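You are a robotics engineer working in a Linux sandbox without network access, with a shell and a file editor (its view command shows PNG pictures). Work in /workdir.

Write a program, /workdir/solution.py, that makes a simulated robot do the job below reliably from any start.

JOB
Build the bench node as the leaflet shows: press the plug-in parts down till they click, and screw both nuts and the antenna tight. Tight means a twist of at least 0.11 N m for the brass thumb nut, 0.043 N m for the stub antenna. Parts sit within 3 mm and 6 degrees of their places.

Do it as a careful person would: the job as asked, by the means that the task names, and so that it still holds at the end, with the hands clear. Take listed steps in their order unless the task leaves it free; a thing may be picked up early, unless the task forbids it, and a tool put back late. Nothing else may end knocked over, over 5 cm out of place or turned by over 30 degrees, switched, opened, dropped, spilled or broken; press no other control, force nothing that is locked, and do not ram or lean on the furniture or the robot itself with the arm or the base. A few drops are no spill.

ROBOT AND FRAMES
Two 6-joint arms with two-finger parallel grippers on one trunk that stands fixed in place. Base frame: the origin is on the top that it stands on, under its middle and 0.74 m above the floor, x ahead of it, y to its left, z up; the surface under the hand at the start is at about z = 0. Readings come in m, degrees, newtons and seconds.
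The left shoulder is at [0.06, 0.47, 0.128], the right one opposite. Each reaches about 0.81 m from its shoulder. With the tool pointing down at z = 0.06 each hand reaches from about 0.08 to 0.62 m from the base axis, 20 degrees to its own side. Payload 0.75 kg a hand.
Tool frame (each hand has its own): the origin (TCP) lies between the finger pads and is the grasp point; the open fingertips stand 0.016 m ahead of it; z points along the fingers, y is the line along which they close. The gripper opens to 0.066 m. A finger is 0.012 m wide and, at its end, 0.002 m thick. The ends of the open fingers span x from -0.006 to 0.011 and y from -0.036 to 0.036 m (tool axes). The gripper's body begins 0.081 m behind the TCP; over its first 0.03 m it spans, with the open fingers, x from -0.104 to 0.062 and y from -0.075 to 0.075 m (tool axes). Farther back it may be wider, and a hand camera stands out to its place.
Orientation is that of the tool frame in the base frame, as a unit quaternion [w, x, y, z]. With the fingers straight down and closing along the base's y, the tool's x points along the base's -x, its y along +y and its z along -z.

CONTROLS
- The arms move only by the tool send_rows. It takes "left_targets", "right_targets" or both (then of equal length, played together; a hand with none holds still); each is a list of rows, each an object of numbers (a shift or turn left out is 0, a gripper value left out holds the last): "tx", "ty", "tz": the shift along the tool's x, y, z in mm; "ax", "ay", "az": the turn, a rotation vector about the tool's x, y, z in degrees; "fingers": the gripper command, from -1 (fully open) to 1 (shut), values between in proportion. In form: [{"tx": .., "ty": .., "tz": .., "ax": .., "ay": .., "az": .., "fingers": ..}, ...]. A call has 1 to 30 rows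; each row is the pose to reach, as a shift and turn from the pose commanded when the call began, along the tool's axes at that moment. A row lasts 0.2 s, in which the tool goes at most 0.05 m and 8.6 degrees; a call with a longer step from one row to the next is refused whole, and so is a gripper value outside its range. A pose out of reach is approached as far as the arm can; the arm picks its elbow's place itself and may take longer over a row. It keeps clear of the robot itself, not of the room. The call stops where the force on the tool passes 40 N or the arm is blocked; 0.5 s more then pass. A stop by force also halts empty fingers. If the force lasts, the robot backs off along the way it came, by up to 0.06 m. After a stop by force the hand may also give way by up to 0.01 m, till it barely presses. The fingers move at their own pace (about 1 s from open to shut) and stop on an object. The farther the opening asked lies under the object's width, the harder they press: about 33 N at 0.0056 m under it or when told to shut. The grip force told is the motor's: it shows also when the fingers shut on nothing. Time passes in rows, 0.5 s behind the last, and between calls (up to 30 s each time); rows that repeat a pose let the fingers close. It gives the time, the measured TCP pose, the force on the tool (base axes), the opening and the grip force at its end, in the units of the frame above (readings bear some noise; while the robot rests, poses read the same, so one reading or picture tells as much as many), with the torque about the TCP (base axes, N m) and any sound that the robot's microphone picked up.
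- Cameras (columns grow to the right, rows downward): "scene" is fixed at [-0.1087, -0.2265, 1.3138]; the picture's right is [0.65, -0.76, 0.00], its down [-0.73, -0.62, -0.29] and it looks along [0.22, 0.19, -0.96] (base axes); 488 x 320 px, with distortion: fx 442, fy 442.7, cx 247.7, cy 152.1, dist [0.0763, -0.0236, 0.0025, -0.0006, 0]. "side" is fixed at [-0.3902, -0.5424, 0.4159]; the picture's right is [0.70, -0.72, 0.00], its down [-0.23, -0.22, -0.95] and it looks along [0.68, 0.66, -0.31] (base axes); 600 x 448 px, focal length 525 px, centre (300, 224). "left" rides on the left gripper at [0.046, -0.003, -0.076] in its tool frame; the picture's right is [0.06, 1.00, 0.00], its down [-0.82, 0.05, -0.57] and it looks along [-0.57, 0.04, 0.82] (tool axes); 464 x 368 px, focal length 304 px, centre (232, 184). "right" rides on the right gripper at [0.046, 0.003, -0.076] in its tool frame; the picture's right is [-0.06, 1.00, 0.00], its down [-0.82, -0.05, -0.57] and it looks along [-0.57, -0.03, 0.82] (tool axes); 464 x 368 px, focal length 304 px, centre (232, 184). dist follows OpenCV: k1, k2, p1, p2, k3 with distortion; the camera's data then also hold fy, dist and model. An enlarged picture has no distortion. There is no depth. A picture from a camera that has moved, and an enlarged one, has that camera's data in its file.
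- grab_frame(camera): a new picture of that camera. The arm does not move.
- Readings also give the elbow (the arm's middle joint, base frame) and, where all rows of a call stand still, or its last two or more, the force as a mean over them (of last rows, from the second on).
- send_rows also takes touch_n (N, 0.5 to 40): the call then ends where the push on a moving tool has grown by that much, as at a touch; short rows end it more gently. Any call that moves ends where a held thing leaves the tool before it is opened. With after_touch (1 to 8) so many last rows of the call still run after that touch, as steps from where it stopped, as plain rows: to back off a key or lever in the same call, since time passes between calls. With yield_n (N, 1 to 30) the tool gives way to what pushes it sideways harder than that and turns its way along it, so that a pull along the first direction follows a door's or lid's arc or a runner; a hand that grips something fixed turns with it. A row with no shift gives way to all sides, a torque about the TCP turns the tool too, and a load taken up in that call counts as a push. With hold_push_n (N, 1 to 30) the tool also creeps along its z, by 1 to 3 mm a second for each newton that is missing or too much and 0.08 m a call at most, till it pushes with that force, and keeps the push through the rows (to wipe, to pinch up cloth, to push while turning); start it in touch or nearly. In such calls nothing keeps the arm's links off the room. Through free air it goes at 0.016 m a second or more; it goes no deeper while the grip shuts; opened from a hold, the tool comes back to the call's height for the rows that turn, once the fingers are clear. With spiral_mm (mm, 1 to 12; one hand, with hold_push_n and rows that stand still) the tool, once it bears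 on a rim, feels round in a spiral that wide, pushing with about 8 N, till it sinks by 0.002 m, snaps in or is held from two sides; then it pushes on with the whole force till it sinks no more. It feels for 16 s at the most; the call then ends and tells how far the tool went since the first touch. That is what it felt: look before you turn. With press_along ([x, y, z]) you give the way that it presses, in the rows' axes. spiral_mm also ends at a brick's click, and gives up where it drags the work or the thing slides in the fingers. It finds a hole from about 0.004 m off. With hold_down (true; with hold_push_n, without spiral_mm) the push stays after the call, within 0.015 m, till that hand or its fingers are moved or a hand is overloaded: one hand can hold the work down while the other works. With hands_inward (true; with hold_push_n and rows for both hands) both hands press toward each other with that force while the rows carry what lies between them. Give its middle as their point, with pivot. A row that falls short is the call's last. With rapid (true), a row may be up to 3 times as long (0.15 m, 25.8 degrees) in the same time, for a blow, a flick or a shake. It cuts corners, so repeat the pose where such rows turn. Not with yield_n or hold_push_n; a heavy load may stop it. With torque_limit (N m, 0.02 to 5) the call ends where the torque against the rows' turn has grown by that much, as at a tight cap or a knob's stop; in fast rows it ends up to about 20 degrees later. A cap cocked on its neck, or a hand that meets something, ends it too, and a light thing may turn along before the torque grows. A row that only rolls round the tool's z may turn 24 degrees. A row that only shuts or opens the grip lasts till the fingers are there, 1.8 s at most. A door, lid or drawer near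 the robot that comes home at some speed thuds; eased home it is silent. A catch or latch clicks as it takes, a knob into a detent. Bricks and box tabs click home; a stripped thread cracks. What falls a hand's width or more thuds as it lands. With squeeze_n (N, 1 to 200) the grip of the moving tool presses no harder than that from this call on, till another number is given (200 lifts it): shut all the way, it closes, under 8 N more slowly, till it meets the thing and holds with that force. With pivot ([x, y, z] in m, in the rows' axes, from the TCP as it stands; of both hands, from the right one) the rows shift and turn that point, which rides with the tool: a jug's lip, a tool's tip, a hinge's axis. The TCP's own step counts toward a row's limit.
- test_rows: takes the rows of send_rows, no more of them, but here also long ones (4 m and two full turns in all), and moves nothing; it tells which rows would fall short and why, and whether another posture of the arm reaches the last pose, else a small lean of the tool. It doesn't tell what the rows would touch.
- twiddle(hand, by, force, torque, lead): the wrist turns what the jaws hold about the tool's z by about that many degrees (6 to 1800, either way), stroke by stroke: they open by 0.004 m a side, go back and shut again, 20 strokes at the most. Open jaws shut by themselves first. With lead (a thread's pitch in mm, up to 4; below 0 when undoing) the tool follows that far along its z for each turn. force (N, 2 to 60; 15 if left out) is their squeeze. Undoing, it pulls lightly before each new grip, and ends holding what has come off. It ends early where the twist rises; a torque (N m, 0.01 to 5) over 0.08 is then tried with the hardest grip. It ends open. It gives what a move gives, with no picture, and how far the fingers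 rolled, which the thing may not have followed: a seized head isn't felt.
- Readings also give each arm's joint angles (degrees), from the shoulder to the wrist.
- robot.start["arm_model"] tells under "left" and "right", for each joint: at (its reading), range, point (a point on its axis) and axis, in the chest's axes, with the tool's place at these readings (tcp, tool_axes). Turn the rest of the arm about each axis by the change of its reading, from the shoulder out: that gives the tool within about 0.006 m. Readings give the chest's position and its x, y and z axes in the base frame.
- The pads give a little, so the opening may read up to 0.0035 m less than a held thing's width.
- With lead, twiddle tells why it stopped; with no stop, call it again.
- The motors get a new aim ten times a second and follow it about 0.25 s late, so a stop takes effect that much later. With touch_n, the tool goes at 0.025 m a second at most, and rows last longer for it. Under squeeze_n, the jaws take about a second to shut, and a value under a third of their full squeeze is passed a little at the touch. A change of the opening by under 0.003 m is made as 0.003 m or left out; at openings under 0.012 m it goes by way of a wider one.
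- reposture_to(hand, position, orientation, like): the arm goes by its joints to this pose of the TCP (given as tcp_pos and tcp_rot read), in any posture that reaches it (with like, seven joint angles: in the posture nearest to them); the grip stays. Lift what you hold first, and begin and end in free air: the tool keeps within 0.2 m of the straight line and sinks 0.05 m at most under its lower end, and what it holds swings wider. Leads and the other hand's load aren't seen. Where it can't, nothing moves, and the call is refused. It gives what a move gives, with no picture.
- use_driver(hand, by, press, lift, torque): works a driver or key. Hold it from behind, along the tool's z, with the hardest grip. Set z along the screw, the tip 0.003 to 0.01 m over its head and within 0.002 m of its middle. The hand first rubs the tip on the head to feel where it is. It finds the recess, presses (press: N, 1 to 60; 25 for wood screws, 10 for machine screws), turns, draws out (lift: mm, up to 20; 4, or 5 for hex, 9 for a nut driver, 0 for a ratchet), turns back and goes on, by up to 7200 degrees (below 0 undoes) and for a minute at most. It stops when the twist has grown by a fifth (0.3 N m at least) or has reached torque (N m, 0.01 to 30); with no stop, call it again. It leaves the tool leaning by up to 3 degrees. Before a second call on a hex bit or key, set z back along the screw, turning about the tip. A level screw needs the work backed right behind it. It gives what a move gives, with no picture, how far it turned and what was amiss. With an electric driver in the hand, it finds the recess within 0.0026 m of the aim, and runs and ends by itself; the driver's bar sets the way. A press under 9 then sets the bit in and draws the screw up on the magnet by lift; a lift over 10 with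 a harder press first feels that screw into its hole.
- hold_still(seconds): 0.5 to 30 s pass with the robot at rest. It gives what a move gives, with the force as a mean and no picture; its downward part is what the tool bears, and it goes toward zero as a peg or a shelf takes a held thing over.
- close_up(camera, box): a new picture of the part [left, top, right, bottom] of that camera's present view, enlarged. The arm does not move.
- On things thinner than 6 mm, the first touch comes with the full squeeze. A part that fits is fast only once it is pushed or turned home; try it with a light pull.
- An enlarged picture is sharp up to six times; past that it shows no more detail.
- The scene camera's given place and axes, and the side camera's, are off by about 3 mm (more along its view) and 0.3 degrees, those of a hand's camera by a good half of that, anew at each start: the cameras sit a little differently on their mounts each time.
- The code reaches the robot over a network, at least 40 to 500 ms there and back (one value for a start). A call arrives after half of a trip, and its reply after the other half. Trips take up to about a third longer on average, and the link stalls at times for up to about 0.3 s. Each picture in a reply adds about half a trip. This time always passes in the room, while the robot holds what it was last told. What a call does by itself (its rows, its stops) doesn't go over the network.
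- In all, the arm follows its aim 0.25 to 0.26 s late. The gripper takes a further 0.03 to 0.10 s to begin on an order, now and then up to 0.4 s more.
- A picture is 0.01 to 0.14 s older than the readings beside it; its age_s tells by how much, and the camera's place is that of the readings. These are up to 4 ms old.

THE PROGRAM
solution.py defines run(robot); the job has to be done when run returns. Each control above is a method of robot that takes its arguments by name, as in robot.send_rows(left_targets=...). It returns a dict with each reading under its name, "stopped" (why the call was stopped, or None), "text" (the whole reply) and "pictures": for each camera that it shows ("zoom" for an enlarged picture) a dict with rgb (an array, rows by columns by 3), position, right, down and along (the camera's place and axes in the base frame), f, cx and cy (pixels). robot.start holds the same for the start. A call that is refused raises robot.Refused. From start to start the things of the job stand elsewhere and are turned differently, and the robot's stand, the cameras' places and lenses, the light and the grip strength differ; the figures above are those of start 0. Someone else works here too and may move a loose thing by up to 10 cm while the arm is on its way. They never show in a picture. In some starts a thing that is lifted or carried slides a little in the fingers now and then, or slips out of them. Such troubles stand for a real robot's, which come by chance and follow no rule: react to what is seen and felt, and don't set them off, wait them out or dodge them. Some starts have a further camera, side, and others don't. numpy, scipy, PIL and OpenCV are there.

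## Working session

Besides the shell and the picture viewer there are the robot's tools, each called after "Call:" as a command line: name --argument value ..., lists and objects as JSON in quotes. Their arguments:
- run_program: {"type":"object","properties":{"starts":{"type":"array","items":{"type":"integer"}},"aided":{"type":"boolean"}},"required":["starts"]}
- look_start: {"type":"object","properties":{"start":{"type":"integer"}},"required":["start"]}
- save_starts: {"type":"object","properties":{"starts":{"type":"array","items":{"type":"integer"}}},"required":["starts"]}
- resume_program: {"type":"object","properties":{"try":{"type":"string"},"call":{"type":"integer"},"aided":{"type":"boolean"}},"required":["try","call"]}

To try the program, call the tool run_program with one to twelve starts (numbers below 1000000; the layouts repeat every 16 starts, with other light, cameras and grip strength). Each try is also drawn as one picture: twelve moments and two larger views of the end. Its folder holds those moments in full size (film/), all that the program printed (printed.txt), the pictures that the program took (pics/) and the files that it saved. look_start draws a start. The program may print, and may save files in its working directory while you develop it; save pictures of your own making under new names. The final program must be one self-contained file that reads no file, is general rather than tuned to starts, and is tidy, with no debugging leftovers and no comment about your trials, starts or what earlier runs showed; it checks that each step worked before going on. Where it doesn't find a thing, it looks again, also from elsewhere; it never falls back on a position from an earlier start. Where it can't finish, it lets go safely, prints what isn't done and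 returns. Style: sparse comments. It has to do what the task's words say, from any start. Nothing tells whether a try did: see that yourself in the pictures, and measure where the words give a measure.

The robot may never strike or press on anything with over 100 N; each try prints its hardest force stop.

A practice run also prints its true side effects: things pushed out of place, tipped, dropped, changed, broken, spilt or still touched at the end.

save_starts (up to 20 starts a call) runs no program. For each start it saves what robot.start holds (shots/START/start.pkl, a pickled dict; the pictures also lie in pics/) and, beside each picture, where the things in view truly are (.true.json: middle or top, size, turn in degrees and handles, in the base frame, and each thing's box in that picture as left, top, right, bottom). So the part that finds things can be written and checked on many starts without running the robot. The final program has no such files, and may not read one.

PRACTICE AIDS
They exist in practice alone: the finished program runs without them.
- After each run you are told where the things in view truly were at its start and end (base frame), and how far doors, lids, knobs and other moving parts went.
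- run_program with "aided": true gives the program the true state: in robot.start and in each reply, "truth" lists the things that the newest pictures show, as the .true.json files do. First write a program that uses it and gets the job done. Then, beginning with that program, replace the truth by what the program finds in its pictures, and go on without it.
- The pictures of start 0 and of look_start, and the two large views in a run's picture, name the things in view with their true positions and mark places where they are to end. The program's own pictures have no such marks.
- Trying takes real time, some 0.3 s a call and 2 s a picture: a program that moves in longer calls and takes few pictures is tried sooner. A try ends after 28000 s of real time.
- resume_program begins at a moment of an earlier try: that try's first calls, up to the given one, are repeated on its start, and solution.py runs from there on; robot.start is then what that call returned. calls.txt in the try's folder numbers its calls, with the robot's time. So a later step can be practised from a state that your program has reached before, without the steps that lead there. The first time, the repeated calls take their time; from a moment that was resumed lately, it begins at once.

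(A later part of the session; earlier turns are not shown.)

```bash
cd /workdir && ls && wc -l src/*.py dev/*.py && cat src/a_geom.py src/b_kin.py src/c_shape.py
```

```text
build.py
dev
mont.py
old
pics
runs
shots
solution.py
src
start0
truthtab.py
    79 src/a_geom.py
    53 src/b_kin.py
   154 src/c_shape.py
   214 src/d_parts.py
   247 src/e_vision.py
   241 src/f_arm.py
   215 src/g_plan.py
    43 src/h_sight.py
   153 src/i_bench.py
   112 src/j_fitting.py
   107 src/k_job.py
    80 dev/aided.py
    55 dev/base0.py
    51 dev/bundle.py
    91 dev/collect.py
     7 dev/data.py
    55 dev/debug.py
    52 dev/dims.py
    17 dev/e1.py
    27 dev/e2.py
    22 dev/e3.py
    67 dev/fing.py
    44 dev/init_poses.py
    36 dev/kin0.py
    44 dev/kinid.py
    27 dev/load.py
    87 dev/pm.py
    16 dev/rectify.py
    19 dev/stiff.py
    39 dev/x1.py
    10 dev/x1a.py
    20 dev/x2.py
    21 dev/x2a.py
    18 dev/x3.py
    27 dev/x4.py
    19 dev/x5.py
    30 dev/x6.py
    22 dev/x7.py
    16 dev/x8.py
    18 dev/x9.py
  2655 total
"""Builds the bench node. Lengths are in mm, angles in degrees, poses are 4 x 4 matrices."""
import itertools

import cv2
import numpy as np
from scipy.spatial import ConvexHull
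from scipy.spatial.transform import Rotation

# ---------------------------------------------------------------- geometry

X, Y, Z = np.eye(3)
DOWN = np.diag([-1.0, 1.0, -1.0])
norm = np.linalg.norm


def unit(v):
    return v / (norm(v, axis=-1, keepdims=True) + 1e-12)


def rot(vector):
    return cv2.Rodrigues(np.radians(np.asarray(vector, float)))[0]


def rotvec(R):
    return np.degrees(Rotation.from_matrix(R[:3, :3]).as_rotvec())


def pose(R=None, p=(0, 0, 0)):
    T = np.eye(4)
    if R is not None:
        T[:3, :3] = R
    T[:3, 3] = p
    return T


def shift(x=0.0, y=0.0, z=0.0):
    return pose(None, (x, y, z))


def turn(vector):
    return pose(rot(vector))


def inv(T):
    return pose(T[:3, :3].T, -T[:3, :3].T @ T[:3, 3])


def apply(T, points):
    return np.asarray(points, float) @ T[:3, :3].T + T[:3, 3]


def angle(a, b):
    return np.degrees(np.arccos(np.clip(unit(a) @ unit(b), -1, 1)))


def wrap(a):
    return (a + 180.0) % 360.0 - 180.0


def heading(v):
    return np.degrees(np.arctan2(v[1], v[0]))


def swing(a, b):
    """The shortest rotation that takes direction a to direction b."""
    axis = np.cross(a, b)
    if norm(axis) < 1e-9:
        axis = np.cross(a, X if abs(unit(a)[0]) < 0.9 else Y)
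    return rot(unit(axis) * angle(a, b))


def blend(A, B, share):
    return pose(rot(rotvec(B[:3, :3] @ A[:3, :3].T) * share) @ A[:3, :3], A[:3, 3] + share * (B[:3, 3] - A[:3, 3]))


def gap(A, B):
    return norm(A[:3, 3] - B[:3, 3]), norm(rotvec(A[:3, :3] @ B[:3, :3].T))


# ---------------------------------------------------------------- kinematics

SIDE = {"left": 1, "right": -1}
JOINT_AXES = np.array([Z, Y, Y, X, Y, X])
LINKS = np.array([[0, 0, 0], [59.55, 0, 300], [200, 0, 0], [100, 0, 0], [104.7, 0, 0], [95, 0, 0]])
FLANGE = np.array([[0, 0, 1], [0, 1, 0], [-1, 0, 0.0]])
# Narrower than the joints' ranges where the arm would meet the robot or stretch its elbow or wrist.
LIMITS = {"left": np.array([[-76, 30], [-90, 70], [12, 150], [-150, 150], [8, 126], [-175, 175.0]]),
          "right": np.array([[-30, 76], [-90, 70], [12, 150], [-150, 150], [8, 126], [-175, 175.0]])}


def shoulder(side):
    return np.array([60.0, 470.0 * SIDE[side], 128.0])


def chain(side, q):
    """The tool's pose, and a point on and the direction of each joint's axis."""
    p, R, points, axes = shoulder(side), np.eye(3), [], []
    for j in range(6):
        points.append(p)
        axes.append(R @ JOINT_AXES[j])
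        R = R @ rot(JOINT_AXES[j] * (q[j] - (90 if j == 2 else 0)))
        p = p + R @ LINKS[j]
    return pose(R @ FLANGE, p), np.array(points), np.array(axes)


def jacobian(side, q, point):
    """The shift of a point that rides on the tool, and the tool's turn, for one degree of each joint."""
    _, points, axes = chain(side, q)
    return np.r_[np.radians(np.cross(axes, point - points)).T, axes.T]


def solve_joints(side, T):
    """Joint angles for a pose or a stack of poses, with the elbow up and the wrist unflipped; NaN out of reach."""
    wrist = T[..., :3, 3] - T[..., :3, 2] * LINKS[4:, 0].sum() - shoulder(side)
    upper, fore, span = norm(LINKS[1]), LINKS[2:4, 0].sum(), norm(wrist, axis=-1)
    span = np.where((span > 60) & (span < upper + fore - 0.1), span, np.nan)
    crook = np.arctan2(LINKS[1, 0], LINKS[1, 2])
    swivel = np.arctan2(wrist[..., 1], wrist[..., 0])
    lift = np.arccos(wrist[..., 2] / span) - np.arccos((upper ** 2 + span ** 2 - fore ** 2) / (2 * upper * span)) - crook
    bend = np.pi + crook - np.arccos((upper ** 2 + fore ** 2 - span ** 2) / (2 * upper * fore))
    c, s, cp, sp = np.cos(swivel), np.sin(swivel), np.sin(lift + bend), -np.cos(lift + bend)
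    forearm = np.stack([c * cp, s * cp, -sp, -s, c, 0 * c, c * sp, s * sp, cp], -1).reshape(c.shape + (3, 3))
    M = forearm @ T[..., :3, :3] @ FLANGE.T
    return np.degrees(np.stack([swivel, lift, bend, np.arctan2(M[..., 1, 0], -M[..., 2, 0]),
                                np.arccos(np.clip(M[..., 0, 0], -1, 1)), np.arctan2(M[..., 0, 1], M[..., 0, 2])], -1))


def joint_room(side, q):
    """How far each joint is from its nearer limit."""
    return np.nan_to_num(np.minimum(q - LIMITS[side][:, 0], LIMITS[side][:, 1] - q), nan=-99)


# ---------------------------------------------------------------- shapes

# Colour under the light that gives the bench its own, and how far that colour can be trusted.
PAINTS = {
    "bench": ((100, 135, 172), 1.0), "metal": ((205, 207, 208), 0.2), "white": ((225, 225, 220), 0.6),
    "black": ((38, 38, 40), 0.9), "grey": ((135, 138, 145), 0.6), "brass": ((190, 155, 45), 0.8),
    "pcb": ((48, 125, 62), 0.9), "navy": ((42, 46, 84), 0.8), "red": ((195, 45, 50), 1.0),
    "orange": ((225, 112, 45), 1.0), "green": ((45, 160, 100), 1.0), "hole": ((60, 70, 80), 0.0),
    "slate": ((78, 78, 82), 0.8), "finger": ((25, 25, 25), 0.9),
}
PAINT = {name: i for i, name in enumerate(PAINTS)}
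COLOUR = np.array([c for c, _ in PAINTS.values()], np.float32)
TRUST = np.array([t for _, t in PAINTS.values()])


class Solid:
    """A convex piece. Only edges with weight are matched in pictures."""

    def __init__(self, points, paint, fillet=0.0, weight=1.0):
        hull = ConvexHull(np.asarray(points, float))
        self.paint, self.corners = PAINT[paint], hull.points[hull.vertices]
        normals = hull.equations[:, :3]
        self.planes = hull.equations[np.unique(hull.equations.round(5) + 0.0, axis=0, return_index=True)[1]]
        i, k = np.nonzero(hull.neighbors > np.arange(len(normals))[:, None])
        j = hull.neighbors[i, k]
        ends = [hull.points[hull.simplices[i, (k + n) % 3]] for n in (1, 2)]
        edges = np.c_[ends[0], ends[1], normals[i], normals[j], np.tile([fillet, weight], (len(i), 1))]
        keep = ((normals[i] * normals[j]).sum(1) < 0.9999) & (norm(ends[0] - ends[1], axis=1) > 0.1)
        if np.ptp(self.corners, axis=0).min() < 0.1:
            thin = np.ptp(self.corners, axis=0).argmin()
            keep &= ends[0][:, thin] > self.corners[:, thin].mean()
        self.edges = edges[keep & (weight > 0)]

    def moved(self, T):
        other = object.__new__(Solid)
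        R = T[:3, :3]
        other.paint, other.corners = self.paint, apply(T, self.corners)
        normals = self.planes[:, :3] @ R.T
        other.planes = np.c_[normals, self.planes[:, 3] - normals @ T[:3, 3]]
        e = self.edges
        other.edges = np.c_[apply(T, e[:, :3]), apply(T, e[:, 3:6]), e[:, 6:9] @ R.T, e[:, 9:12] @ R.T, e[:, 12:]]
        return other


def moved(solids, T):
    return [s.moved(T) for s in solids]


def corners(solids):
    return np.concatenate([s.corners for s in solids])


def layer(outline, z):
    return [(x, y, z) for x, y in outline]


def rect(x, y, sx, sy):
    return [(x + i * sx / 2, y + j * sy / 2) for i, j in ((-1, -1), (1, -1), (1, 1), (-1, 1))]


def circle(x, y, r, n=24):
    r *= 1 + 3.3 / n ** 2
    return [(x + r * np.cos(a), y + r * np.sin(a)) for a in np.arange(n) * 2 * np.pi / n]


def prism(outline, z0, z1, paint, **kw):
    return Solid(layer(outline, z0) + layer(outline, z1), paint, **kw)


def box(x, y, sx, sy, z0, z1, paint, **kw):
    return prism(rect(x, y, sx, sy), z0, z1, paint, **kw)


def lathe(x, y, profile, paint, **kw):
    return Solid([p for r, z in profile for p in layer(circle(x, y, r), z)], paint, **kw)


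def rod(x, y, r, z0, z1, paint, **kw):
    return lathe(x, y, [(r, z0), (r, z1)], paint, **kw)


def decal(outline, z, paint, **kw):
    return prism(outline, z, z + 0.02, paint, **kw)


def socket(x, y, sx, sy, wall, lead, z0, z1, paint):
    """Four walls with a lead-in round an opening of sx by sy."""
    rings = [(rect(x, y, sx + 2 * grow, sy + 2 * grow), z)
             for grow, z in ((0, z0), (0, z1 - lead), (lead, z1), (wall, z1), (wall, z0))]
    return [Solid([(*ring[k % 4], z) for ring, z in rings for k in (i, i + 1)], paint) for i in range(4)]


def cast(solids, eye, rays):
    """Where rays from the eye first meet the solids: distance (in ray lengths), paint, normal, solid."""
    depth, paint = np.full(len(rays), np.inf), np.zeros(len(rays), int)
    normal, which = np.zeros((len(rays), 3)), np.full(len(rays), -1)
    if not len(rays):
        return depth, paint, normal, which
    frame = swing(unit(rays).mean(0), Z)
    seen = rays @ frame.T
    u, v = seen[:, 0] / seen[:, 2], seen[:, 1] / seen[:, 2]
    for n, solid in enumerate(solids):
        c = (solid.corners - eye) @ frame.T
        if c[:, 2].min() > 1:
            (u0, v0), (u1, v1) = (c[:, :2] / c[:, 2:]).min(0), (c[:, :2] / c[:, 2:]).max(0)
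            near = np.flatnonzero((u >= u0) & (u <= u1) & (v >= v0) & (v <= v1))
        else:
            near = np.arange(len(rays))
        if not len(near):
            continue
        slope = rays[near] @ solid.planes[:, :3].T + 1e-12
        t = -(solid.planes[:, :3] @ eye + solid.planes[:, 3]) / slope
        entries = np.where(slope < 0, t, -np.inf)
        face = entries.argmax(1)
        enter = entries[np.arange(len(near)), face]
        hit = (enter < np.where(slope > 0, t, np.inf).min(1)) & (enter > 0) & (enter < depth[near])
        at = near[hit]
        depth[at], paint[at], normal[at], which[at] = enter[hit], solid.paint, solid.planes[face[hit], :3], n
    return depth, paint, normal, which


def outline(solids, eye, pixel, others=(), spacing=5.0):
    """Points on the edges that show from the eye, with their direction, weight and the paints beside them."""
    e = np.concatenate([s.edges for s in solids])
    facing = [(e[:, k:k + 3] * (eye - e[:, :3])).sum(1) > 0 for k in (6, 9)]
    rim = facing[0] != facing[1]
    keep = rim | (facing[0] & ((e[:, 6:9] * e[:, 9:12]).sum(1) < 0.87))
    e, rim = e[keep], rim[keep]
    along = e[:, 3:6] - e[:, :3]
    length = norm(np.cross(along, unit(e[:, :3] - eye)), axis=1) / (pixel * spacing)
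    count = np.maximum(np.round(length), 1).astype(int)
    k = np.repeat(np.arange(len(e)), count)
    share = (np.arange(len(k)) - np.repeat(np.cumsum(count) - count, count) + 0.5) / count[k]
    points, along, e, rim = e[k, :3] + along[k] * share[:, None], unit(along[k]), e[k], rim[k]
    weight = e[:, 13] * np.minimum(length / count, 1.3)[k]
    across = unit(np.cross(points - eye, along))
    mitre = e[:, 6:9] + e[:, 9:12]
    flip = np.where((across * mitre).sum(1) < 0, -1, 1)[:, None]
    across, along = across * flip, along * flip
    probes = np.r_[points - across * pixel * 0.6, points + across * pixel * 0.6]
    depth, paint, normal, which = cast(list(solids) + list(others), eye, probes - eye)
    n = len(points)
    depth = (np.minimum(depth, 9.0) - 1) * norm(probes - eye, axis=1)
    shown = np.minimum(depth[:n], depth[n:]) > -0.5 - 2.5 * pixel
    contrast = paint[:n] != paint[n:]
    shaded = ((normal[:n] * normal[n:]).sum(1) < 0.87) | (np.abs(depth[:n] - depth[n:]) > 1 + 5 * pixel)
    fillet = e[:, 12:13]
    points = points + fillet * (np.where(rim[:, None], across, unit(mitre))
                                - mitre / (1 + (e[:, 6:9] * e[:, 9:12]).sum(1))[:, None])
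    weight = weight * np.where(contrast, 1.0, np.where(fillet[:, 0] > 0, 0.3, 0.5))
    keep = shown & (contrast | shaded) & (which[:n] < len(solids))
    return points[keep], across[keep], weight[keep], paint[:n][keep], paint[n:][keep]
```

```bash
cd /workdir && cat src/d_parts.py src/e_vision.py
```

```text
# ---------------------------------------------------------------- the hand and the parts

PAD = np.array([3.0, 0.0, 11.0])
WIDEST = 66.0


def finger_section(z):
    """The span of a finger along the tool's x and, from the opening outward, along its y."""
    back = max(16 - z, 0)
    return (-1.4 - 0.36 * back, 8.5 + 0.218 * back), (0.099 * back, min(1.5 + 0.372 * back, 26))


def finger_solids(width):
    wedge = [(x, y, z) for z in (16, -42) for x, y in itertools.product(*finger_section(z))]
    root = [(x, y, z) for x, z in ((-22, -42), (23, -42), (29, -52), (29, -64), (-27, -64)) for y in (5.5, 27)]
    return [Solid((np.array(points) + Y * width / 2) * [1, side, 1], "finger", weight=weight)
            for points, weight in ((wedge, 1), (root, 0)) for side in (1, -1)]


def finger_points(width):
    points = []
    for z in (16, 13, 9, 5, 0, -6, -13, -21, -30, -41, -53):
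        xs, ys = finger_section(z)
        points += [(x, side * (y + width / 2), z) for x in np.linspace(*xs, 3 if z > -9 else 5)
                   for y in ys for side in (1, -1)]
    return np.array(points)


def block_points(x0, x1, y, z0, z1):
    spans = [np.linspace(a, b, int((b - a) / 26) + 2) for a, b in ((x0, x1), (-y, y), (z0, z1))]
    return np.array(list(itertools.product(*spans)))


BODY = np.r_[block_points(-24, 24, 75, -96, -71), block_points(-104, -60, 25, -117, -92),
             block_points(-122, -97, 25, -140, -115), block_points(35, 58, 10, -95, -74),
             block_points(-36, 36, 36, -150, -150), block_points(-45, 45, 45, -230, -190)]


def spins(n):
    return [turn(Z * 360.0 * k / n) for k in range(n)]


class Kind:
    """A kind of thing: its shape, the ways it can lie, and the ways the fingers can take it.

    lies: turns from upright, each with what it costs to put the thing down so (None: never).
    pinches: a point for the pads' middle, the line along which they close, the width there and a cost."""

    def __init__(self, name, paint, solids, symmetry=None, lies=(), pinches=(), pad=PAD):
        self.name, self.paint, self.solids, self.pad = name, PAINT[paint], solids, pad
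        self.symmetry = np.array(symmetry or [np.eye(4)])
        self.round = len(self.symmetry) > 12
        points = corners(solids)
        self.hull = points[ConvexHull(points).vertices]
        self.middle = (points.min(0) + points.max(0)) / 2
        self.radius = norm(self.hull - self.middle, axis=1).max()
        self.lies = [(rot(vector), cost) for vector, cost in lies or [(0 * Z, 0)]]
        self.grips = [grip for pinch in pinches for grip in self.grips_at(*pinch)]

    def touches(self, points):
        return any(((points @ s.planes[:, :3].T + s.planes[:, 3]).max(1) < 0.4).any() for s in self.solids)

    def grips_at(self, point, axis, width, cost):
        fingers = [finger_points(min(width + play, WIDEST)) for play in (1.5, 7, 11, 15, 19, 23)]
        for side, lean, back in itertools.product((1, -1), range(-180, 180, 15), (0, 2.5)):
            along = rot(axis * lean) @ -Z
            R = np.c_[np.cross(axis * side, along), axis * side, along]
            G = pose(R, point - R @ self.pad - back * along)
            free = next((n for n, points in enumerate(fingers) if self.touches(apply(G, points))), len(fingers))
            if free > 1:
                yield Grip(G, np.array(point, float), width, width + max(4 * free - 4, 7), cost + 0.15 * back)

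    def resting(self, R, x, y, level=0.0):
        """The pose turned by R whose middle is over x, y and that stands on the given level."""
        p = np.array([x, y, 0.0]) - R @ self.middle
        return pose(R, (p[0], p[1], level - (self.hull @ R[2]).min()))


class Grip:
    """The tool's pose in the thing's frame, and how far the fingers may open there."""

    def __init__(self, G, point, width, widest, cost):
        self.G, self.point, self.width, self.widest, self.cost = G, point, width, min(widest, WIDEST), cost


THICK, BOSS, STUD = 1.6, 13.0, 43.4
CLICK = (8, 14, 20, 26, 32)
STUDS = ((-45, -22), (13, -22))
SIDES = [(Y * 90, 0.3), (Y * -90, 0.3), (X * 90, 0.4), (X * -90, 0.4), (X * 180, 0.3)]


def make_chassis():
    solids = [box(0, 0, 134.6, 78.8, 0, 2.1, "black", weight=0.3), box(0, 0, 135, 79.1, 2.1, 5.2, "metal", fillet=0.7),
              box(0, 0, 117.7, 65.7, 5.2, 8.2, "metal", fillet=0.7, weight=0.5),
              box(-57.5, 0, 3, 65.9, 8.2, 30.1, "metal", fillet=0.7, weight=0.5),
              box(57.4, 0, 3, 65.9, 8.2, 14.1, "metal", fillet=0.7, weight=0.4), box(44.5, 0, 4.8, 51.7, 8.2, 13.1, "metal")]
    for x, y in STUDS:
        solids += [rod(x, v, 5, 8, BOSS, "metal") for v in (y, -y)]
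        solids += [rod(x, y, 2.3, BOSS, 31.5, "metal"), lathe(x, y, [(2.5, 31.5), (2.5, STUD - 1.8), (1.5, STUD)], "metal"),
                   lathe(x, -y, [(2.2, BOSS), (2.2, 15.3), (0.9, 17.5)], "metal", weight=0.5)]
    return Kind("chassis", "metal", solids, pinches=[((-57.5, 0, 20), X, 3, 0), ((13, -22, 24), X, 4.6, 1.0)])


def make_computer():
    solids = [box(0, 0, 104, 58, -THICK, 0, "pcb"), box(-16, -2, 14, 14, 0, 1.6, "metal"),
              box(42.8, -18, 19.7, 15.6, 0, 13.3, "metal"), box(43.5, 1, 18.3, 13.7, 0, 15.4, "metal"),
              box(43.5, 19, 18.3, 13.7, 0, 15.4, "metal"), box(13.8, -0.4, 9.4, 9.4, 0, 1.3, "slate", weight=0.5),
              decal(rect(-16, 21, 37, 7), 0, "black", weight=0)]
    solids += [decal(circle(x, v, 3), 0, "hole") for x, y in STUDS for v in (y, -y)]
    solids += socket(-16, -2, 28.7, 20.6, 1.9, 0.8, 0, 4.6, "black") + socket(-16, 21, 37, 7, 1.9, 0.9, 0, 9, "black")
    return Kind("computer board", "pcb", solids, lies=[(0 * Z, 1.0)],
                pinches=[((3, 0, 1), Y, 58, 0), ((-16, -2, 5.7), X, 32.5, 0.6), ((-16, 21, 7), X, 40.8, 0.6)])


def make_controller():
    solids = [box(0, 0, 104, 58, -THICK, 0, "navy"), box(-16, 21, 36.1, 6, -18.8, -THICK, "black"),
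              box(-45, 20, 7.8, 7.8, 0, 4.6, "brass"), rod(-45, 20, 2.1, 4.6, 12, "brass")]
    solids += [decal(circle(x, y, 3), 0, "hole") for x, y in STUDS]
    solids += socket(-15, 5, 26.5, 20.5, 2.25, 1, 0, 5, "grey") + socket(19, 13, 12.4, 20.4, 1.9, 1, 0, 5.1, "red")
    solids += socket(44, 13, 9.4, 20.5, 1.85, 1, 0, 7, "green") + socket(44, -15, 9.4, 15.4, 1.85, 1, 0, 7, "orange")
    return Kind("controller board", "navy", solids, lies=[(X * 21, 0), (0 * Z, None)],
                pinches=[((-15, 5, 5.7), Y, 25, 0), ((-15, 5, 5.7), X, 31, 0.3)])


def make_plug(name, paint, poles):
    length = 1.6 + 5 * poles

    def tongue(less):
        a, b = 4.45 - less, length / 2 - 0.9 - less
        return [(-a, -b), (a, -b), (a, b - 3), (a - 3, b), (-a, b)]

    solids = [box(0, 0, 12, length, 7.4, 22, paint, fillet=0.5),
              Solid(layer(tongue(0.85), 0) + layer(tongue(0), 1.2) + layer(tongue(0), 7.4), paint)]
    for y in (np.arange(poles) - (poles - 1) / 2) * 4.95:
        solids += [box(6.01, y, 0.02, 3.35, 9.4, 15.3, "black"), decal(circle(0, y, 1.7, 8), 22, "grey", weight=0.4)]
    return Kind(name, paint, solids, lies=[(0 * Z, 0)] + SIDES,
                pinches=[((0, 0, 15), Y, length, 0), ((0, 0, 15), X, 12, 0)])


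def make_fan():
    solids = [box(0, 0, 36, 36, 5.5, 19, "black", fillet=0.3), box(0, 0, 26, 20, 0, 5.5, "black"),
              decal(circle(0, 0, 6.2), 19.02, "white", weight=0.5),
              decal([(17.4, 17.4), (9.9, 17.4), (17.4, 9.9)], 19, "white"),
              decal(circle(0, 0, 14.65, 16), 18.99, "finger", weight=0.5)]
    return Kind("fan", "black", solids, lies=[(0 * Z, 0)] + SIDES,
                pinches=[((0, 0, 13), Y, 36, 0), ((0, 0, 13), X, 36, 0)])


def make_radio():
    solids = [box(0, 0, 16, 24, 5.2, 17.3, "red", fillet=0.6), box(0, -3.3, 13, 14.5, 17.3, 19, "metal"),
              box(0, 0, 11.8, 19.8, 0, 5.2, "black")]
    return Kind("radio", "red", solids, lies=[(0 * Z, 0)] + SIDES,
                pinches=[((0, 0, 12.5), Y, 24, 0), ((0, 0, 12.5), X, 16, 0)])


def make_cooler():
    solids = [box(0, 0, 28, 20, 0, 4, "metal")] + [box((i - 3.5) * 3.8, 0, 1.4, 20, 4, 16, "metal") for i in range(8)]
    return Kind("cooler", "metal", solids, spins(2), [(0 * Z, 0), (Y * 90, 0.4), (X * 90, 0.3), (X * 180, 0.3)],
                [((0, 0, 10), Y, 20, 0), ((0, 0, 10), X, 28, 0)])


def make_spacer():
    solids = [rod(0, 0, 6, 0, 20, "white")] + [decal(circle(0, 0, 2.65), z, "hole") for z in (-0.02, 20)]
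    return Kind("spacer", "white", solids, spins(18) + [shift(z=20) @ turn(X * 180) @ S for S in spins(18)],
                [(0 * Z, 0), (Y * 90, None)], [((0, 0, 10), Y, 12, 0)])


def make_nut():
    solids = [rod(0, 0, 10, 7.3, 15, "brass"), rod(0, 0, 5.3, 0, 7.3, "brass")]
    solids += [decal(circle(0, 0, 2.65), z, "black") for z in (-0.02, 15)]
    return Kind("nut", "brass", solids, spins(18), [(0 * Z, 0), (Y * 90, 1.5), (X * 180, 0.3), (Y * 57, None)],
                [((0, 0, 10), Y, 20, 0)], PAD * Z)


def make_antenna():
    solids = [rod(0, 0, 6, 0, 7.9, "brass"), lathe(0, 0, [(6, 7.9), (4.75, 46.1), (3.2, 49)], "black")]
    return Kind("antenna", "black", solids, spins(18), [(0 * Z, 0.5), (Y * 91.5, 1.0)],
                [((0, 0, 27), Y, 10.8, 0)], PAD * Z)


CHASSIS, COMPUTER, CONTROLLER, COOLER = make_chassis(), make_computer(), make_controller(), make_cooler()
ORANGE, GREEN = make_plug("three-pole plug", "orange", 3), make_plug("four-pole plug", "green", 4)
FAN, RADIO, SPACER, NUT, ANTENNA = make_fan(), make_radio(), make_spacer(), make_nut(), make_antenna()
REST = Kind("board rest", "slate", [box(0, 0, 102, 48, 0, 4, "slate")]
            + [box(x, 0, 8, 48, 4, 22, "slate") for x in (-44, 44)], spins(2))
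PEGS = Kind("peg block", "slate", [box(0, 0, 192, 40, 0, 8, "slate")]
            + [rod(x, 0, 2, 8, 16, "metal", weight=0.3) for x in (-78, -39, 0, 39, 78)], spins(2))


class Step:
    """A part's seat on a base and the pushes or the twist that make it fast.

    depth: from the rim to the seat. give: how far it sinks in without force, as far as that is tried.
    foot: where it first meets the rim. drop: how far over the seat it may be let go."""

    def __init__(self, kind, base, place, depth, give, forces=CLICK, twist=0.0, foot=(0, 0, 0), drop=0.0):
        self.kind, self.base, self.seat, self.depth, self.give = kind, base, shift(*place), depth, give
        self.forces, self.twist, self.foot, self.drop = forces, twist, np.array(foot, float), drop


LOWER, UPPER = BOSS + THICK, BOSS + 2 * THICK + 20
LEVELS = {CONTROLLER: UPPER, COMPUTER: LOWER, CHASSIS: 0.0}
STEPS = [Step(COMPUTER, CHASSIS, (0, 0, LOWER), STUD - BOSS, 4, (7,), foot=(-16, -22, 0)),
         Step(COOLER, COMPUTER, (-16, -2, 1.6), 3, 1.6),
         *[Step(SPACER, CHASSIS, (x, y, LOWER), STUD - LOWER, 4, (), drop=7) for x, y in STUDS],
         Step(CONTROLLER, CHASSIS, (0, 0, UPPER), STUD - UPPER + THICK, 4, (10, 20, 28), foot=(-16, -22, 0)),
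         *[Step(NUT, CHASSIS, (x, y, UPPER), STUD - UPPER, 1.9, twist=0.11) for x, y in STUDS],
         Step(ORANGE, CONTROLLER, (44, -15, 0), 7, 3.6),
         Step(GREEN, CONTROLLER, (44, 13, 0), 7, 3.6),
         Step(RADIO, CONTROLLER, (19, 13, 0), 5, 3),
         Step(FAN, CONTROLLER, (-15, 5, 0), 5, 3),
         Step(ANTENNA, CONTROLLER, (-45, 20, 4.6), 7.4, 1.9, twist=0.043)]


# ---------------------------------------------------------------- pictures

def tone(rgb):
    return np.log(rgb + np.float32(30))


def hue(toned):
    """Two colour differences and the brightness."""
    return np.stack([toned[..., 0] - toned[..., 1], toned[..., 2] - toned[..., 1], toned.mean(-1)], -1)


class View:
    """A picture without distortion, balanced so that the bench has its own colour."""

    def __init__(self, picture, T, bench, blockers=()):
        self.T, self.blockers = T, list(blockers)
        self.f, self.centre = picture["f"], np.array([picture["cx"], picture["cy"]]) - 0.5
        self.rgb = np.asarray(picture["rgb"], np.float32)
        self.size = np.array(self.rgb.shape[1::-1])
        self.balance(bench)

    def balance(self, bench):
        few = self.rgb[::4, ::4].reshape(-1, 3)
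        for width in (0.12, 0.07):
            off = hue(tone(few)) - hue(tone(np.asarray(bench, np.float32)))
            near = (norm(off[:, :2], axis=1) < width) & (np.abs(off[:, 2]) < 0.35)
            if near.mean() > 0.12:
                bench = np.median(few[near], axis=0)
        self.bench = bench
        self.image = tone(self.rgb * (COLOUR[0] / bench).astype(np.float32))
        self.blurred = {}

    def blur(self, sigma):
        if sigma not in self.blurred:
            self.blurred[sigma] = cv2.GaussianBlur(self.image, (0, 0), sigma)
        return self.blurred[sigma]

    def project(self, points):
        q = apply(inv(self.T), points)
        return q[..., :2] / np.maximum(q[..., 2:], 1) * self.f + self.centre

    def rays(self, pixels):
        u = (np.asarray(pixels, float) - self.centre) / self.f
        return np.concatenate([u, np.ones_like(u[..., :1])], -1) @ self.T[:3, :3].T

    def onto(self, pixels, z):
        rays = self.rays(pixels)
        return self.T[:3, 3] + rays * ((z - self.T[2, 3]) / rays[..., 2:])

    def inside(self, pixels, margin=0):
        return ((pixels >= margin) & (pixels <= self.size - 1 - margin)).all(-1)

    def pixel(self, point):
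        return max(apply(inv(self.T), point)[2], 10) / self.f

    def free(self, scale=1.0):
        """1 where the fingers don't hide the scene."""
        mask = np.ones(np.round(self.size[::-1] * scale).astype(int), np.float32)
        for solid in self.blockers:
            polygon = cv2.convexHull(np.round(self.project(solid.corners) * scale).astype(np.int32))
            cv2.fillConvexPoly(mask, polygon, 0.0)
        return cv2.erode(mask, np.ones((5, 5)))

    def edges(self, solids, T, others=(), spacing=5.0, blocked=True):
        """The outline of solids at T that lies in the picture; others may hide it."""
        pixel = self.pixel(apply(T, corners(solids).mean(0)))
        others = moved(self.blockers * blocked + list(others), inv(T))
        points, across, *rest = outline(solids, apply(inv(T), self.T[:3, 3]), pixel, others, spacing)
        at = self.project(apply(T, points))
        normal = unit(self.project(apply(T, points + 0.1 * across)) - at)
        keep = self.inside(at, 3)
        return [a[keep] for a in (points, at, normal, *rest)]

    def steps(self, at, normal, near, far, reach):
        """The three clearest colour steps within reach across each point: where they lie and how clear they are."""
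        stride = max(1.0, round(reach / 8))
        s = np.arange(-np.ceil(reach / stride) - 2, np.ceil(reach / stride) + 3) * stride
        image, along = self.blur(0.7 * stride), normal[:, ::-1] * [-1, 1]
        profile = 0
        for k in (-1.5, 0, 1.5):
            u = ((at + k * along)[:, None] + s[:, None] * normal[:, None]).astype(np.float32)
            profile = profile + cv2.remap(image, u[..., 0], u[..., 1], cv2.INTER_LINEAR, None, cv2.BORDER_REPLICATE)
        slope = (profile[:, 2:] - profile[:, :-2]) / 3
        size = norm(slope, axis=2)
        expected = tone(COLOUR[far]) - tone(COLOUR[near])
        trust = (np.minimum(TRUST[near], TRUST[far]) * np.minimum(norm(expected, axis=1) / 0.7, 1))[:, None]
        size *= 1 - trust * np.clip(0.55 - (unit(slope) * unit(expected)[:, None]).sum(2), 0, 0.85)
        a, b, c = size[:, :-2], size[:, 1:-1], size[:, 2:]
        peaks = np.where((b > a) & (b >= c), b, 0)
        best = np.argsort(-peaks, axis=1)[:, :3]
        fine = s[2:-2] + stride * np.clip(0.5 * (a - c) / np.minimum(a - 2 * b + c, -1e-6), -0.5, 0.5)
        height = np.take_along_axis(peaks, best, 1)
        clear = height ** 2 / (height ** 2 + 0.11 ** 2) * np.sqrt(height / (height[:, :1] + 1e-6))
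        return np.take_along_axis(fine, best, 1), clear


class Fit:
    """A pose, the share of its outline that the pictures bear out, that outline's length and the pose's spread."""

    def __init__(self, T, support=0.0, length=0.0, spread=None):
        self.T, self.support, self.length, self.score = T, support, length, 0.0
        self.spread = np.eye(6) * 1e4 if spread is None else spread


def fit(views, solids, T, reaches=(10, 5, 3), others=(), loose=(30, 30, 30, 20, 20, 20), axes=None, prior=None):
    """Pull the outline onto the pictures' edges. loose is the doubt about the prior: shifts and turns along axes."""
    prior = T if prior is None else prior
    axes = np.kron(np.eye(2), np.eye(3) if axes is None else axes[:3, :3])
    stiff = axes @ np.diag(1.0 / np.square(np.array(loose, float))) @ axes.T
    result = Fit(T)
    for reach in reaches:
        found = []
        for view in views:
            points, at, normal, weight, near, far = view.edges(solids, T, others, max(4.0, reach * 0.7))
            if len(points):
                found.append((view, points, at, normal, weight, *view.steps(at, normal, near, far, reach)))
        if sum(len(f[1]) for f in found) < 8:
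            return Fit(T)
        for width in np.maximum(reach * np.array([0.7, 0.5, 0.35, 0.25]), 0.9):
            H = stiff.copy()
            g = -stiff @ np.r_[T[:3, 3] - prior[:3, 3], rotvec(T[:3, :3] @ prior[:3, :3].T)]
            held = total = length = 0.0
            for view, points, at, normal, weight, offsets, clear in found:
                P = apply(T, points)
                now = view.project(P)
                miss = offsets - ((now - at) * normal).sum(1)[:, None]
                merit = clear / (1 + (miss / width) ** 2) ** 2
                pick = merit.argmax(1)[:, None]
                miss, merit = np.take_along_axis(miss, pick, 1)[:, 0], np.take_along_axis(merit, pick, 1)[:, 0]
                depth = apply(inv(view.T), P)[:, 2:]
                pull = np.c_[normal * view.f, -(normal * (now - view.centre)).sum(1)] / depth @ view.T[:3, :3].T
                J = np.c_[pull, np.radians(np.cross(P - T[:3, 3], pull))]
                w = weight * merit / (1.5 + (0.15 * view.f / depth[:, 0]) ** 2)
                H += (J.T * w) @ J
                g += (J.T * w) @ miss
                slack = 1.3 + 0.12 * view.f / depth[:, 0]
                held += (weight * np.take_along_axis(clear, pick, 1)[:, 0] * (np.abs(miss) < slack)).sum()
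                total += weight.sum()
                length += (weight * depth[:, 0]).sum() / view.f * max(4.0, reach * 0.7)
            step = np.linalg.solve(H, g)
            T = pose(rot(step[3:]) @ T[:3, :3], T[:3, 3] + step[:3])
            result = Fit(T, held / total, length, np.linalg.inv(H))
    return result


def likeness(toned):
    """For each paint, how well each pixel matches it, from 0 to 1."""
    h = hue(toned)
    maps = []
    for name, colour in zip(PAINTS, COLOUR):
        best = 0
        shades = {"bench": (0.6, 0.8, 1.0, 1.2), "black": (0.4, 1, 1.7), "finger": (0.4, 1.0),
                  "metal": (0.45, 0.65, 0.9, 1.25), "white": (0.6, 0.85, 1.1)}.get(name, (0.45, 0.7, 1.0, 1.3))
        for shade in shades:
            for glare in (0,) if name in ("bench", "finger") else (0, 25):
                off = h - hue(tone(colour * np.float32(shade) + np.float32(glare)))
                width = 0.075 if name == "bench" else 0.09 + 0.13 * norm(hue(tone(colour))[:2])
                best = np.maximum(best, np.exp(-0.5 * ((off[..., 0] ** 2 + off[..., 1] ** 2) / np.float32(width ** 2)
                                                       + (off[..., 2] / 0.2) ** 2)))
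        maps.append(best)
    return np.array(maps, np.float32)


class Finder:
    """Slides rendered guesses over a reduced cut of a picture and scores their edges and colours."""

    def __init__(self, view, point, radius, reach, pixel):
        self.view, self.scale = view, min(1.0, view.pixel(point) / pixel)
        self.reach = int(np.ceil(reach / view.pixel(point) * self.scale))
        half = int(1.5 * radius / view.pixel(point) * self.scale) + self.reach + 4
        self.corner = np.round((view.project(point) + 0.5) * self.scale).astype(int) - half
        small = cv2.resize(view.image, None, fx=self.scale, fy=self.scale, interpolation=cv2.INTER_AREA)
        cut = np.c_[np.eye(2), -self.corner]
        smooth = cv2.GaussianBlur(cv2.warpAffine(small, cut, (2 * half, 2 * half), borderMode=cv2.BORDER_REPLICATE), (0, 0), 0.7)
        gx, gy = (cv2.Sobel(smooth, cv2.CV_32F, *d, scale=0.25) for d in ((1, 0), (0, 1)))
        maps = []
        for a in np.arange(8) * np.pi / 8:
            c, s = np.float32(np.cos(a)), np.float32(np.sin(a))
            edge = np.maximum(norm(c * gx + s * gy, axis=2) - norm(c * gy - s * gx, axis=2), 0)
            edge = edge ** 2 / (edge ** 2 + 0.12 ** 2)
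            maps.append(0.5 * (edge + cv2.dilate(edge, np.ones((3, 3)))) - 0.3)
        like = likeness(smooth)
        floor = np.array([0.15 if t > 0.5 else 0.45 for t in TRUST], np.float32)[:, None, None]
        colour = like * (1 - 0.6 * like[0]) - floor * like[0] - 0.35 * (1 - like) * (TRUST > 0.5)[:, None, None]
        colour[PAINT["hole"]] = 0
        self.maps = (np.concatenate([np.array(maps), colour]) * cv2.warpAffine(view.free(self.scale), cut, (2 * half, 2 * half)))
        self.maps = self.maps.astype(np.float32)

    def template(self, solids, T):
        view, spacing = self.view, 2.5 / self.scale
        eye, pixel = apply(inv(T), view.T[:3, 3]), view.pixel(T[:3, 3])
        points, across, weight, _, _ = outline(solids, eye, pixel, (), spacing)
        at = view.project(apply(T, points))
        normal = view.project(apply(T, points + 0.1 * across)) - at
        bins = np.round(np.arctan2(normal[:, 1], normal[:, 0]) * 8 / np.pi).astype(int) % 8
        low, high = at.min(0), at.max(0)
        step = max(spacing * 0.7, np.sqrt(np.prod(high - low) / 200))
        grid = np.stack(np.meshgrid(*(np.arange(a + step / 2, b + 1, step) for a, b in zip(low, high))), -1).reshape(-1, 2)
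        _, paint, _, which = cast(solids, eye, view.rays(grid) @ T[:3, :3])
        hit = which >= 0
        at = np.round((np.r_[at, grid[hit]] + 0.5) * self.scale - 0.5).astype(int) - self.corner - self.reach
        weight = np.r_[weight, np.full(hit.sum(), 0.8 * weight.sum() / max(hit.sum(), 1))]
        return np.r_[bins, 8 + paint[hit]], np.clip(at, 0, self.maps.shape[1] - 2 * self.reach - 1), weight / weight.sum()

    def slide(self, solids, T):
        """The best score of the guess T within reach, and the guess moved there at the same height."""
        layers, at, weight = self.template(solids, T)
        windows = np.lib.stride_tricks.sliding_window_view(self.maps, (2 * self.reach + 1,) * 2, (1, 2))
        score = np.tensordot(weight.astype(np.float32), windows[layers, at[:, 1], at[:, 0]], 1)
        y, x = np.unravel_index(score.argmax(), score.shape)
        middle = apply(T, corners(solids).mean(0))
        there = self.view.onto(self.view.project(middle) + (np.array([x, y]) - self.reach) / self.scale, middle[2])
        return score.max(), shift(*(there - middle)) @ T


def refine(views, kind, T, doubt, loose, others=(), axes=None, prior=None):
    """Fit a pose that may be off by about doubt (mm). Turns are about the thing's middle."""
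    first = np.clip(doubt / min(view.pixel(T[:3, 3]) for view in views), 3.5, 30)
    reaches = np.r_[np.geomspace(first, 3, 2 + int(first > 7) + int(first > 15)), 3]
    centre = shift(*kind.middle)
    result = fit(views, moved(kind.solids, inv(centre)), T @ centre, reaches, others, loose, axes,
                 None if prior is None else prior @ centre)
    result.T = result.T @ inv(centre)
    return result


def search(view, kind, guesses, reach, loose, others=(), tries=3):
    """The best fit among the guesses, each slid within reach; its merit joins colours and edges."""
    pixel = np.clip(kind.radius / 28, 0.5, 1.8)
    finder = Finder(view, apply(guesses[0], kind.middle), kind.radius, reach, pixel)
    scored = sorted((finder.slide(kind.solids, T) for T in guesses), key=lambda entry: -entry[0])
    fits = []
    for score, T in scored[:tries]:
        if not fits or score > scored[0][0] - 0.1:
            fits.append(refine([view], kind, T, 2.5 * pixel, loose, others))
            fits[-1].score = score
    return max(fits, key=lambda f: f.score + f.support)


def locate(view, kind, T, doubt, loose, others, prior):
    """Fit a thing whose turn is known, and whose place is known within doubt."""
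    start = search(view, kind, [T], doubt, loose, others).T if doubt > 5 else T
    found = refine([view], kind, start, 1 if doubt > 5 else doubt, loose, others, prior=prior)
    show(view, kind, found, "check", others, T)  #D
    return found
```

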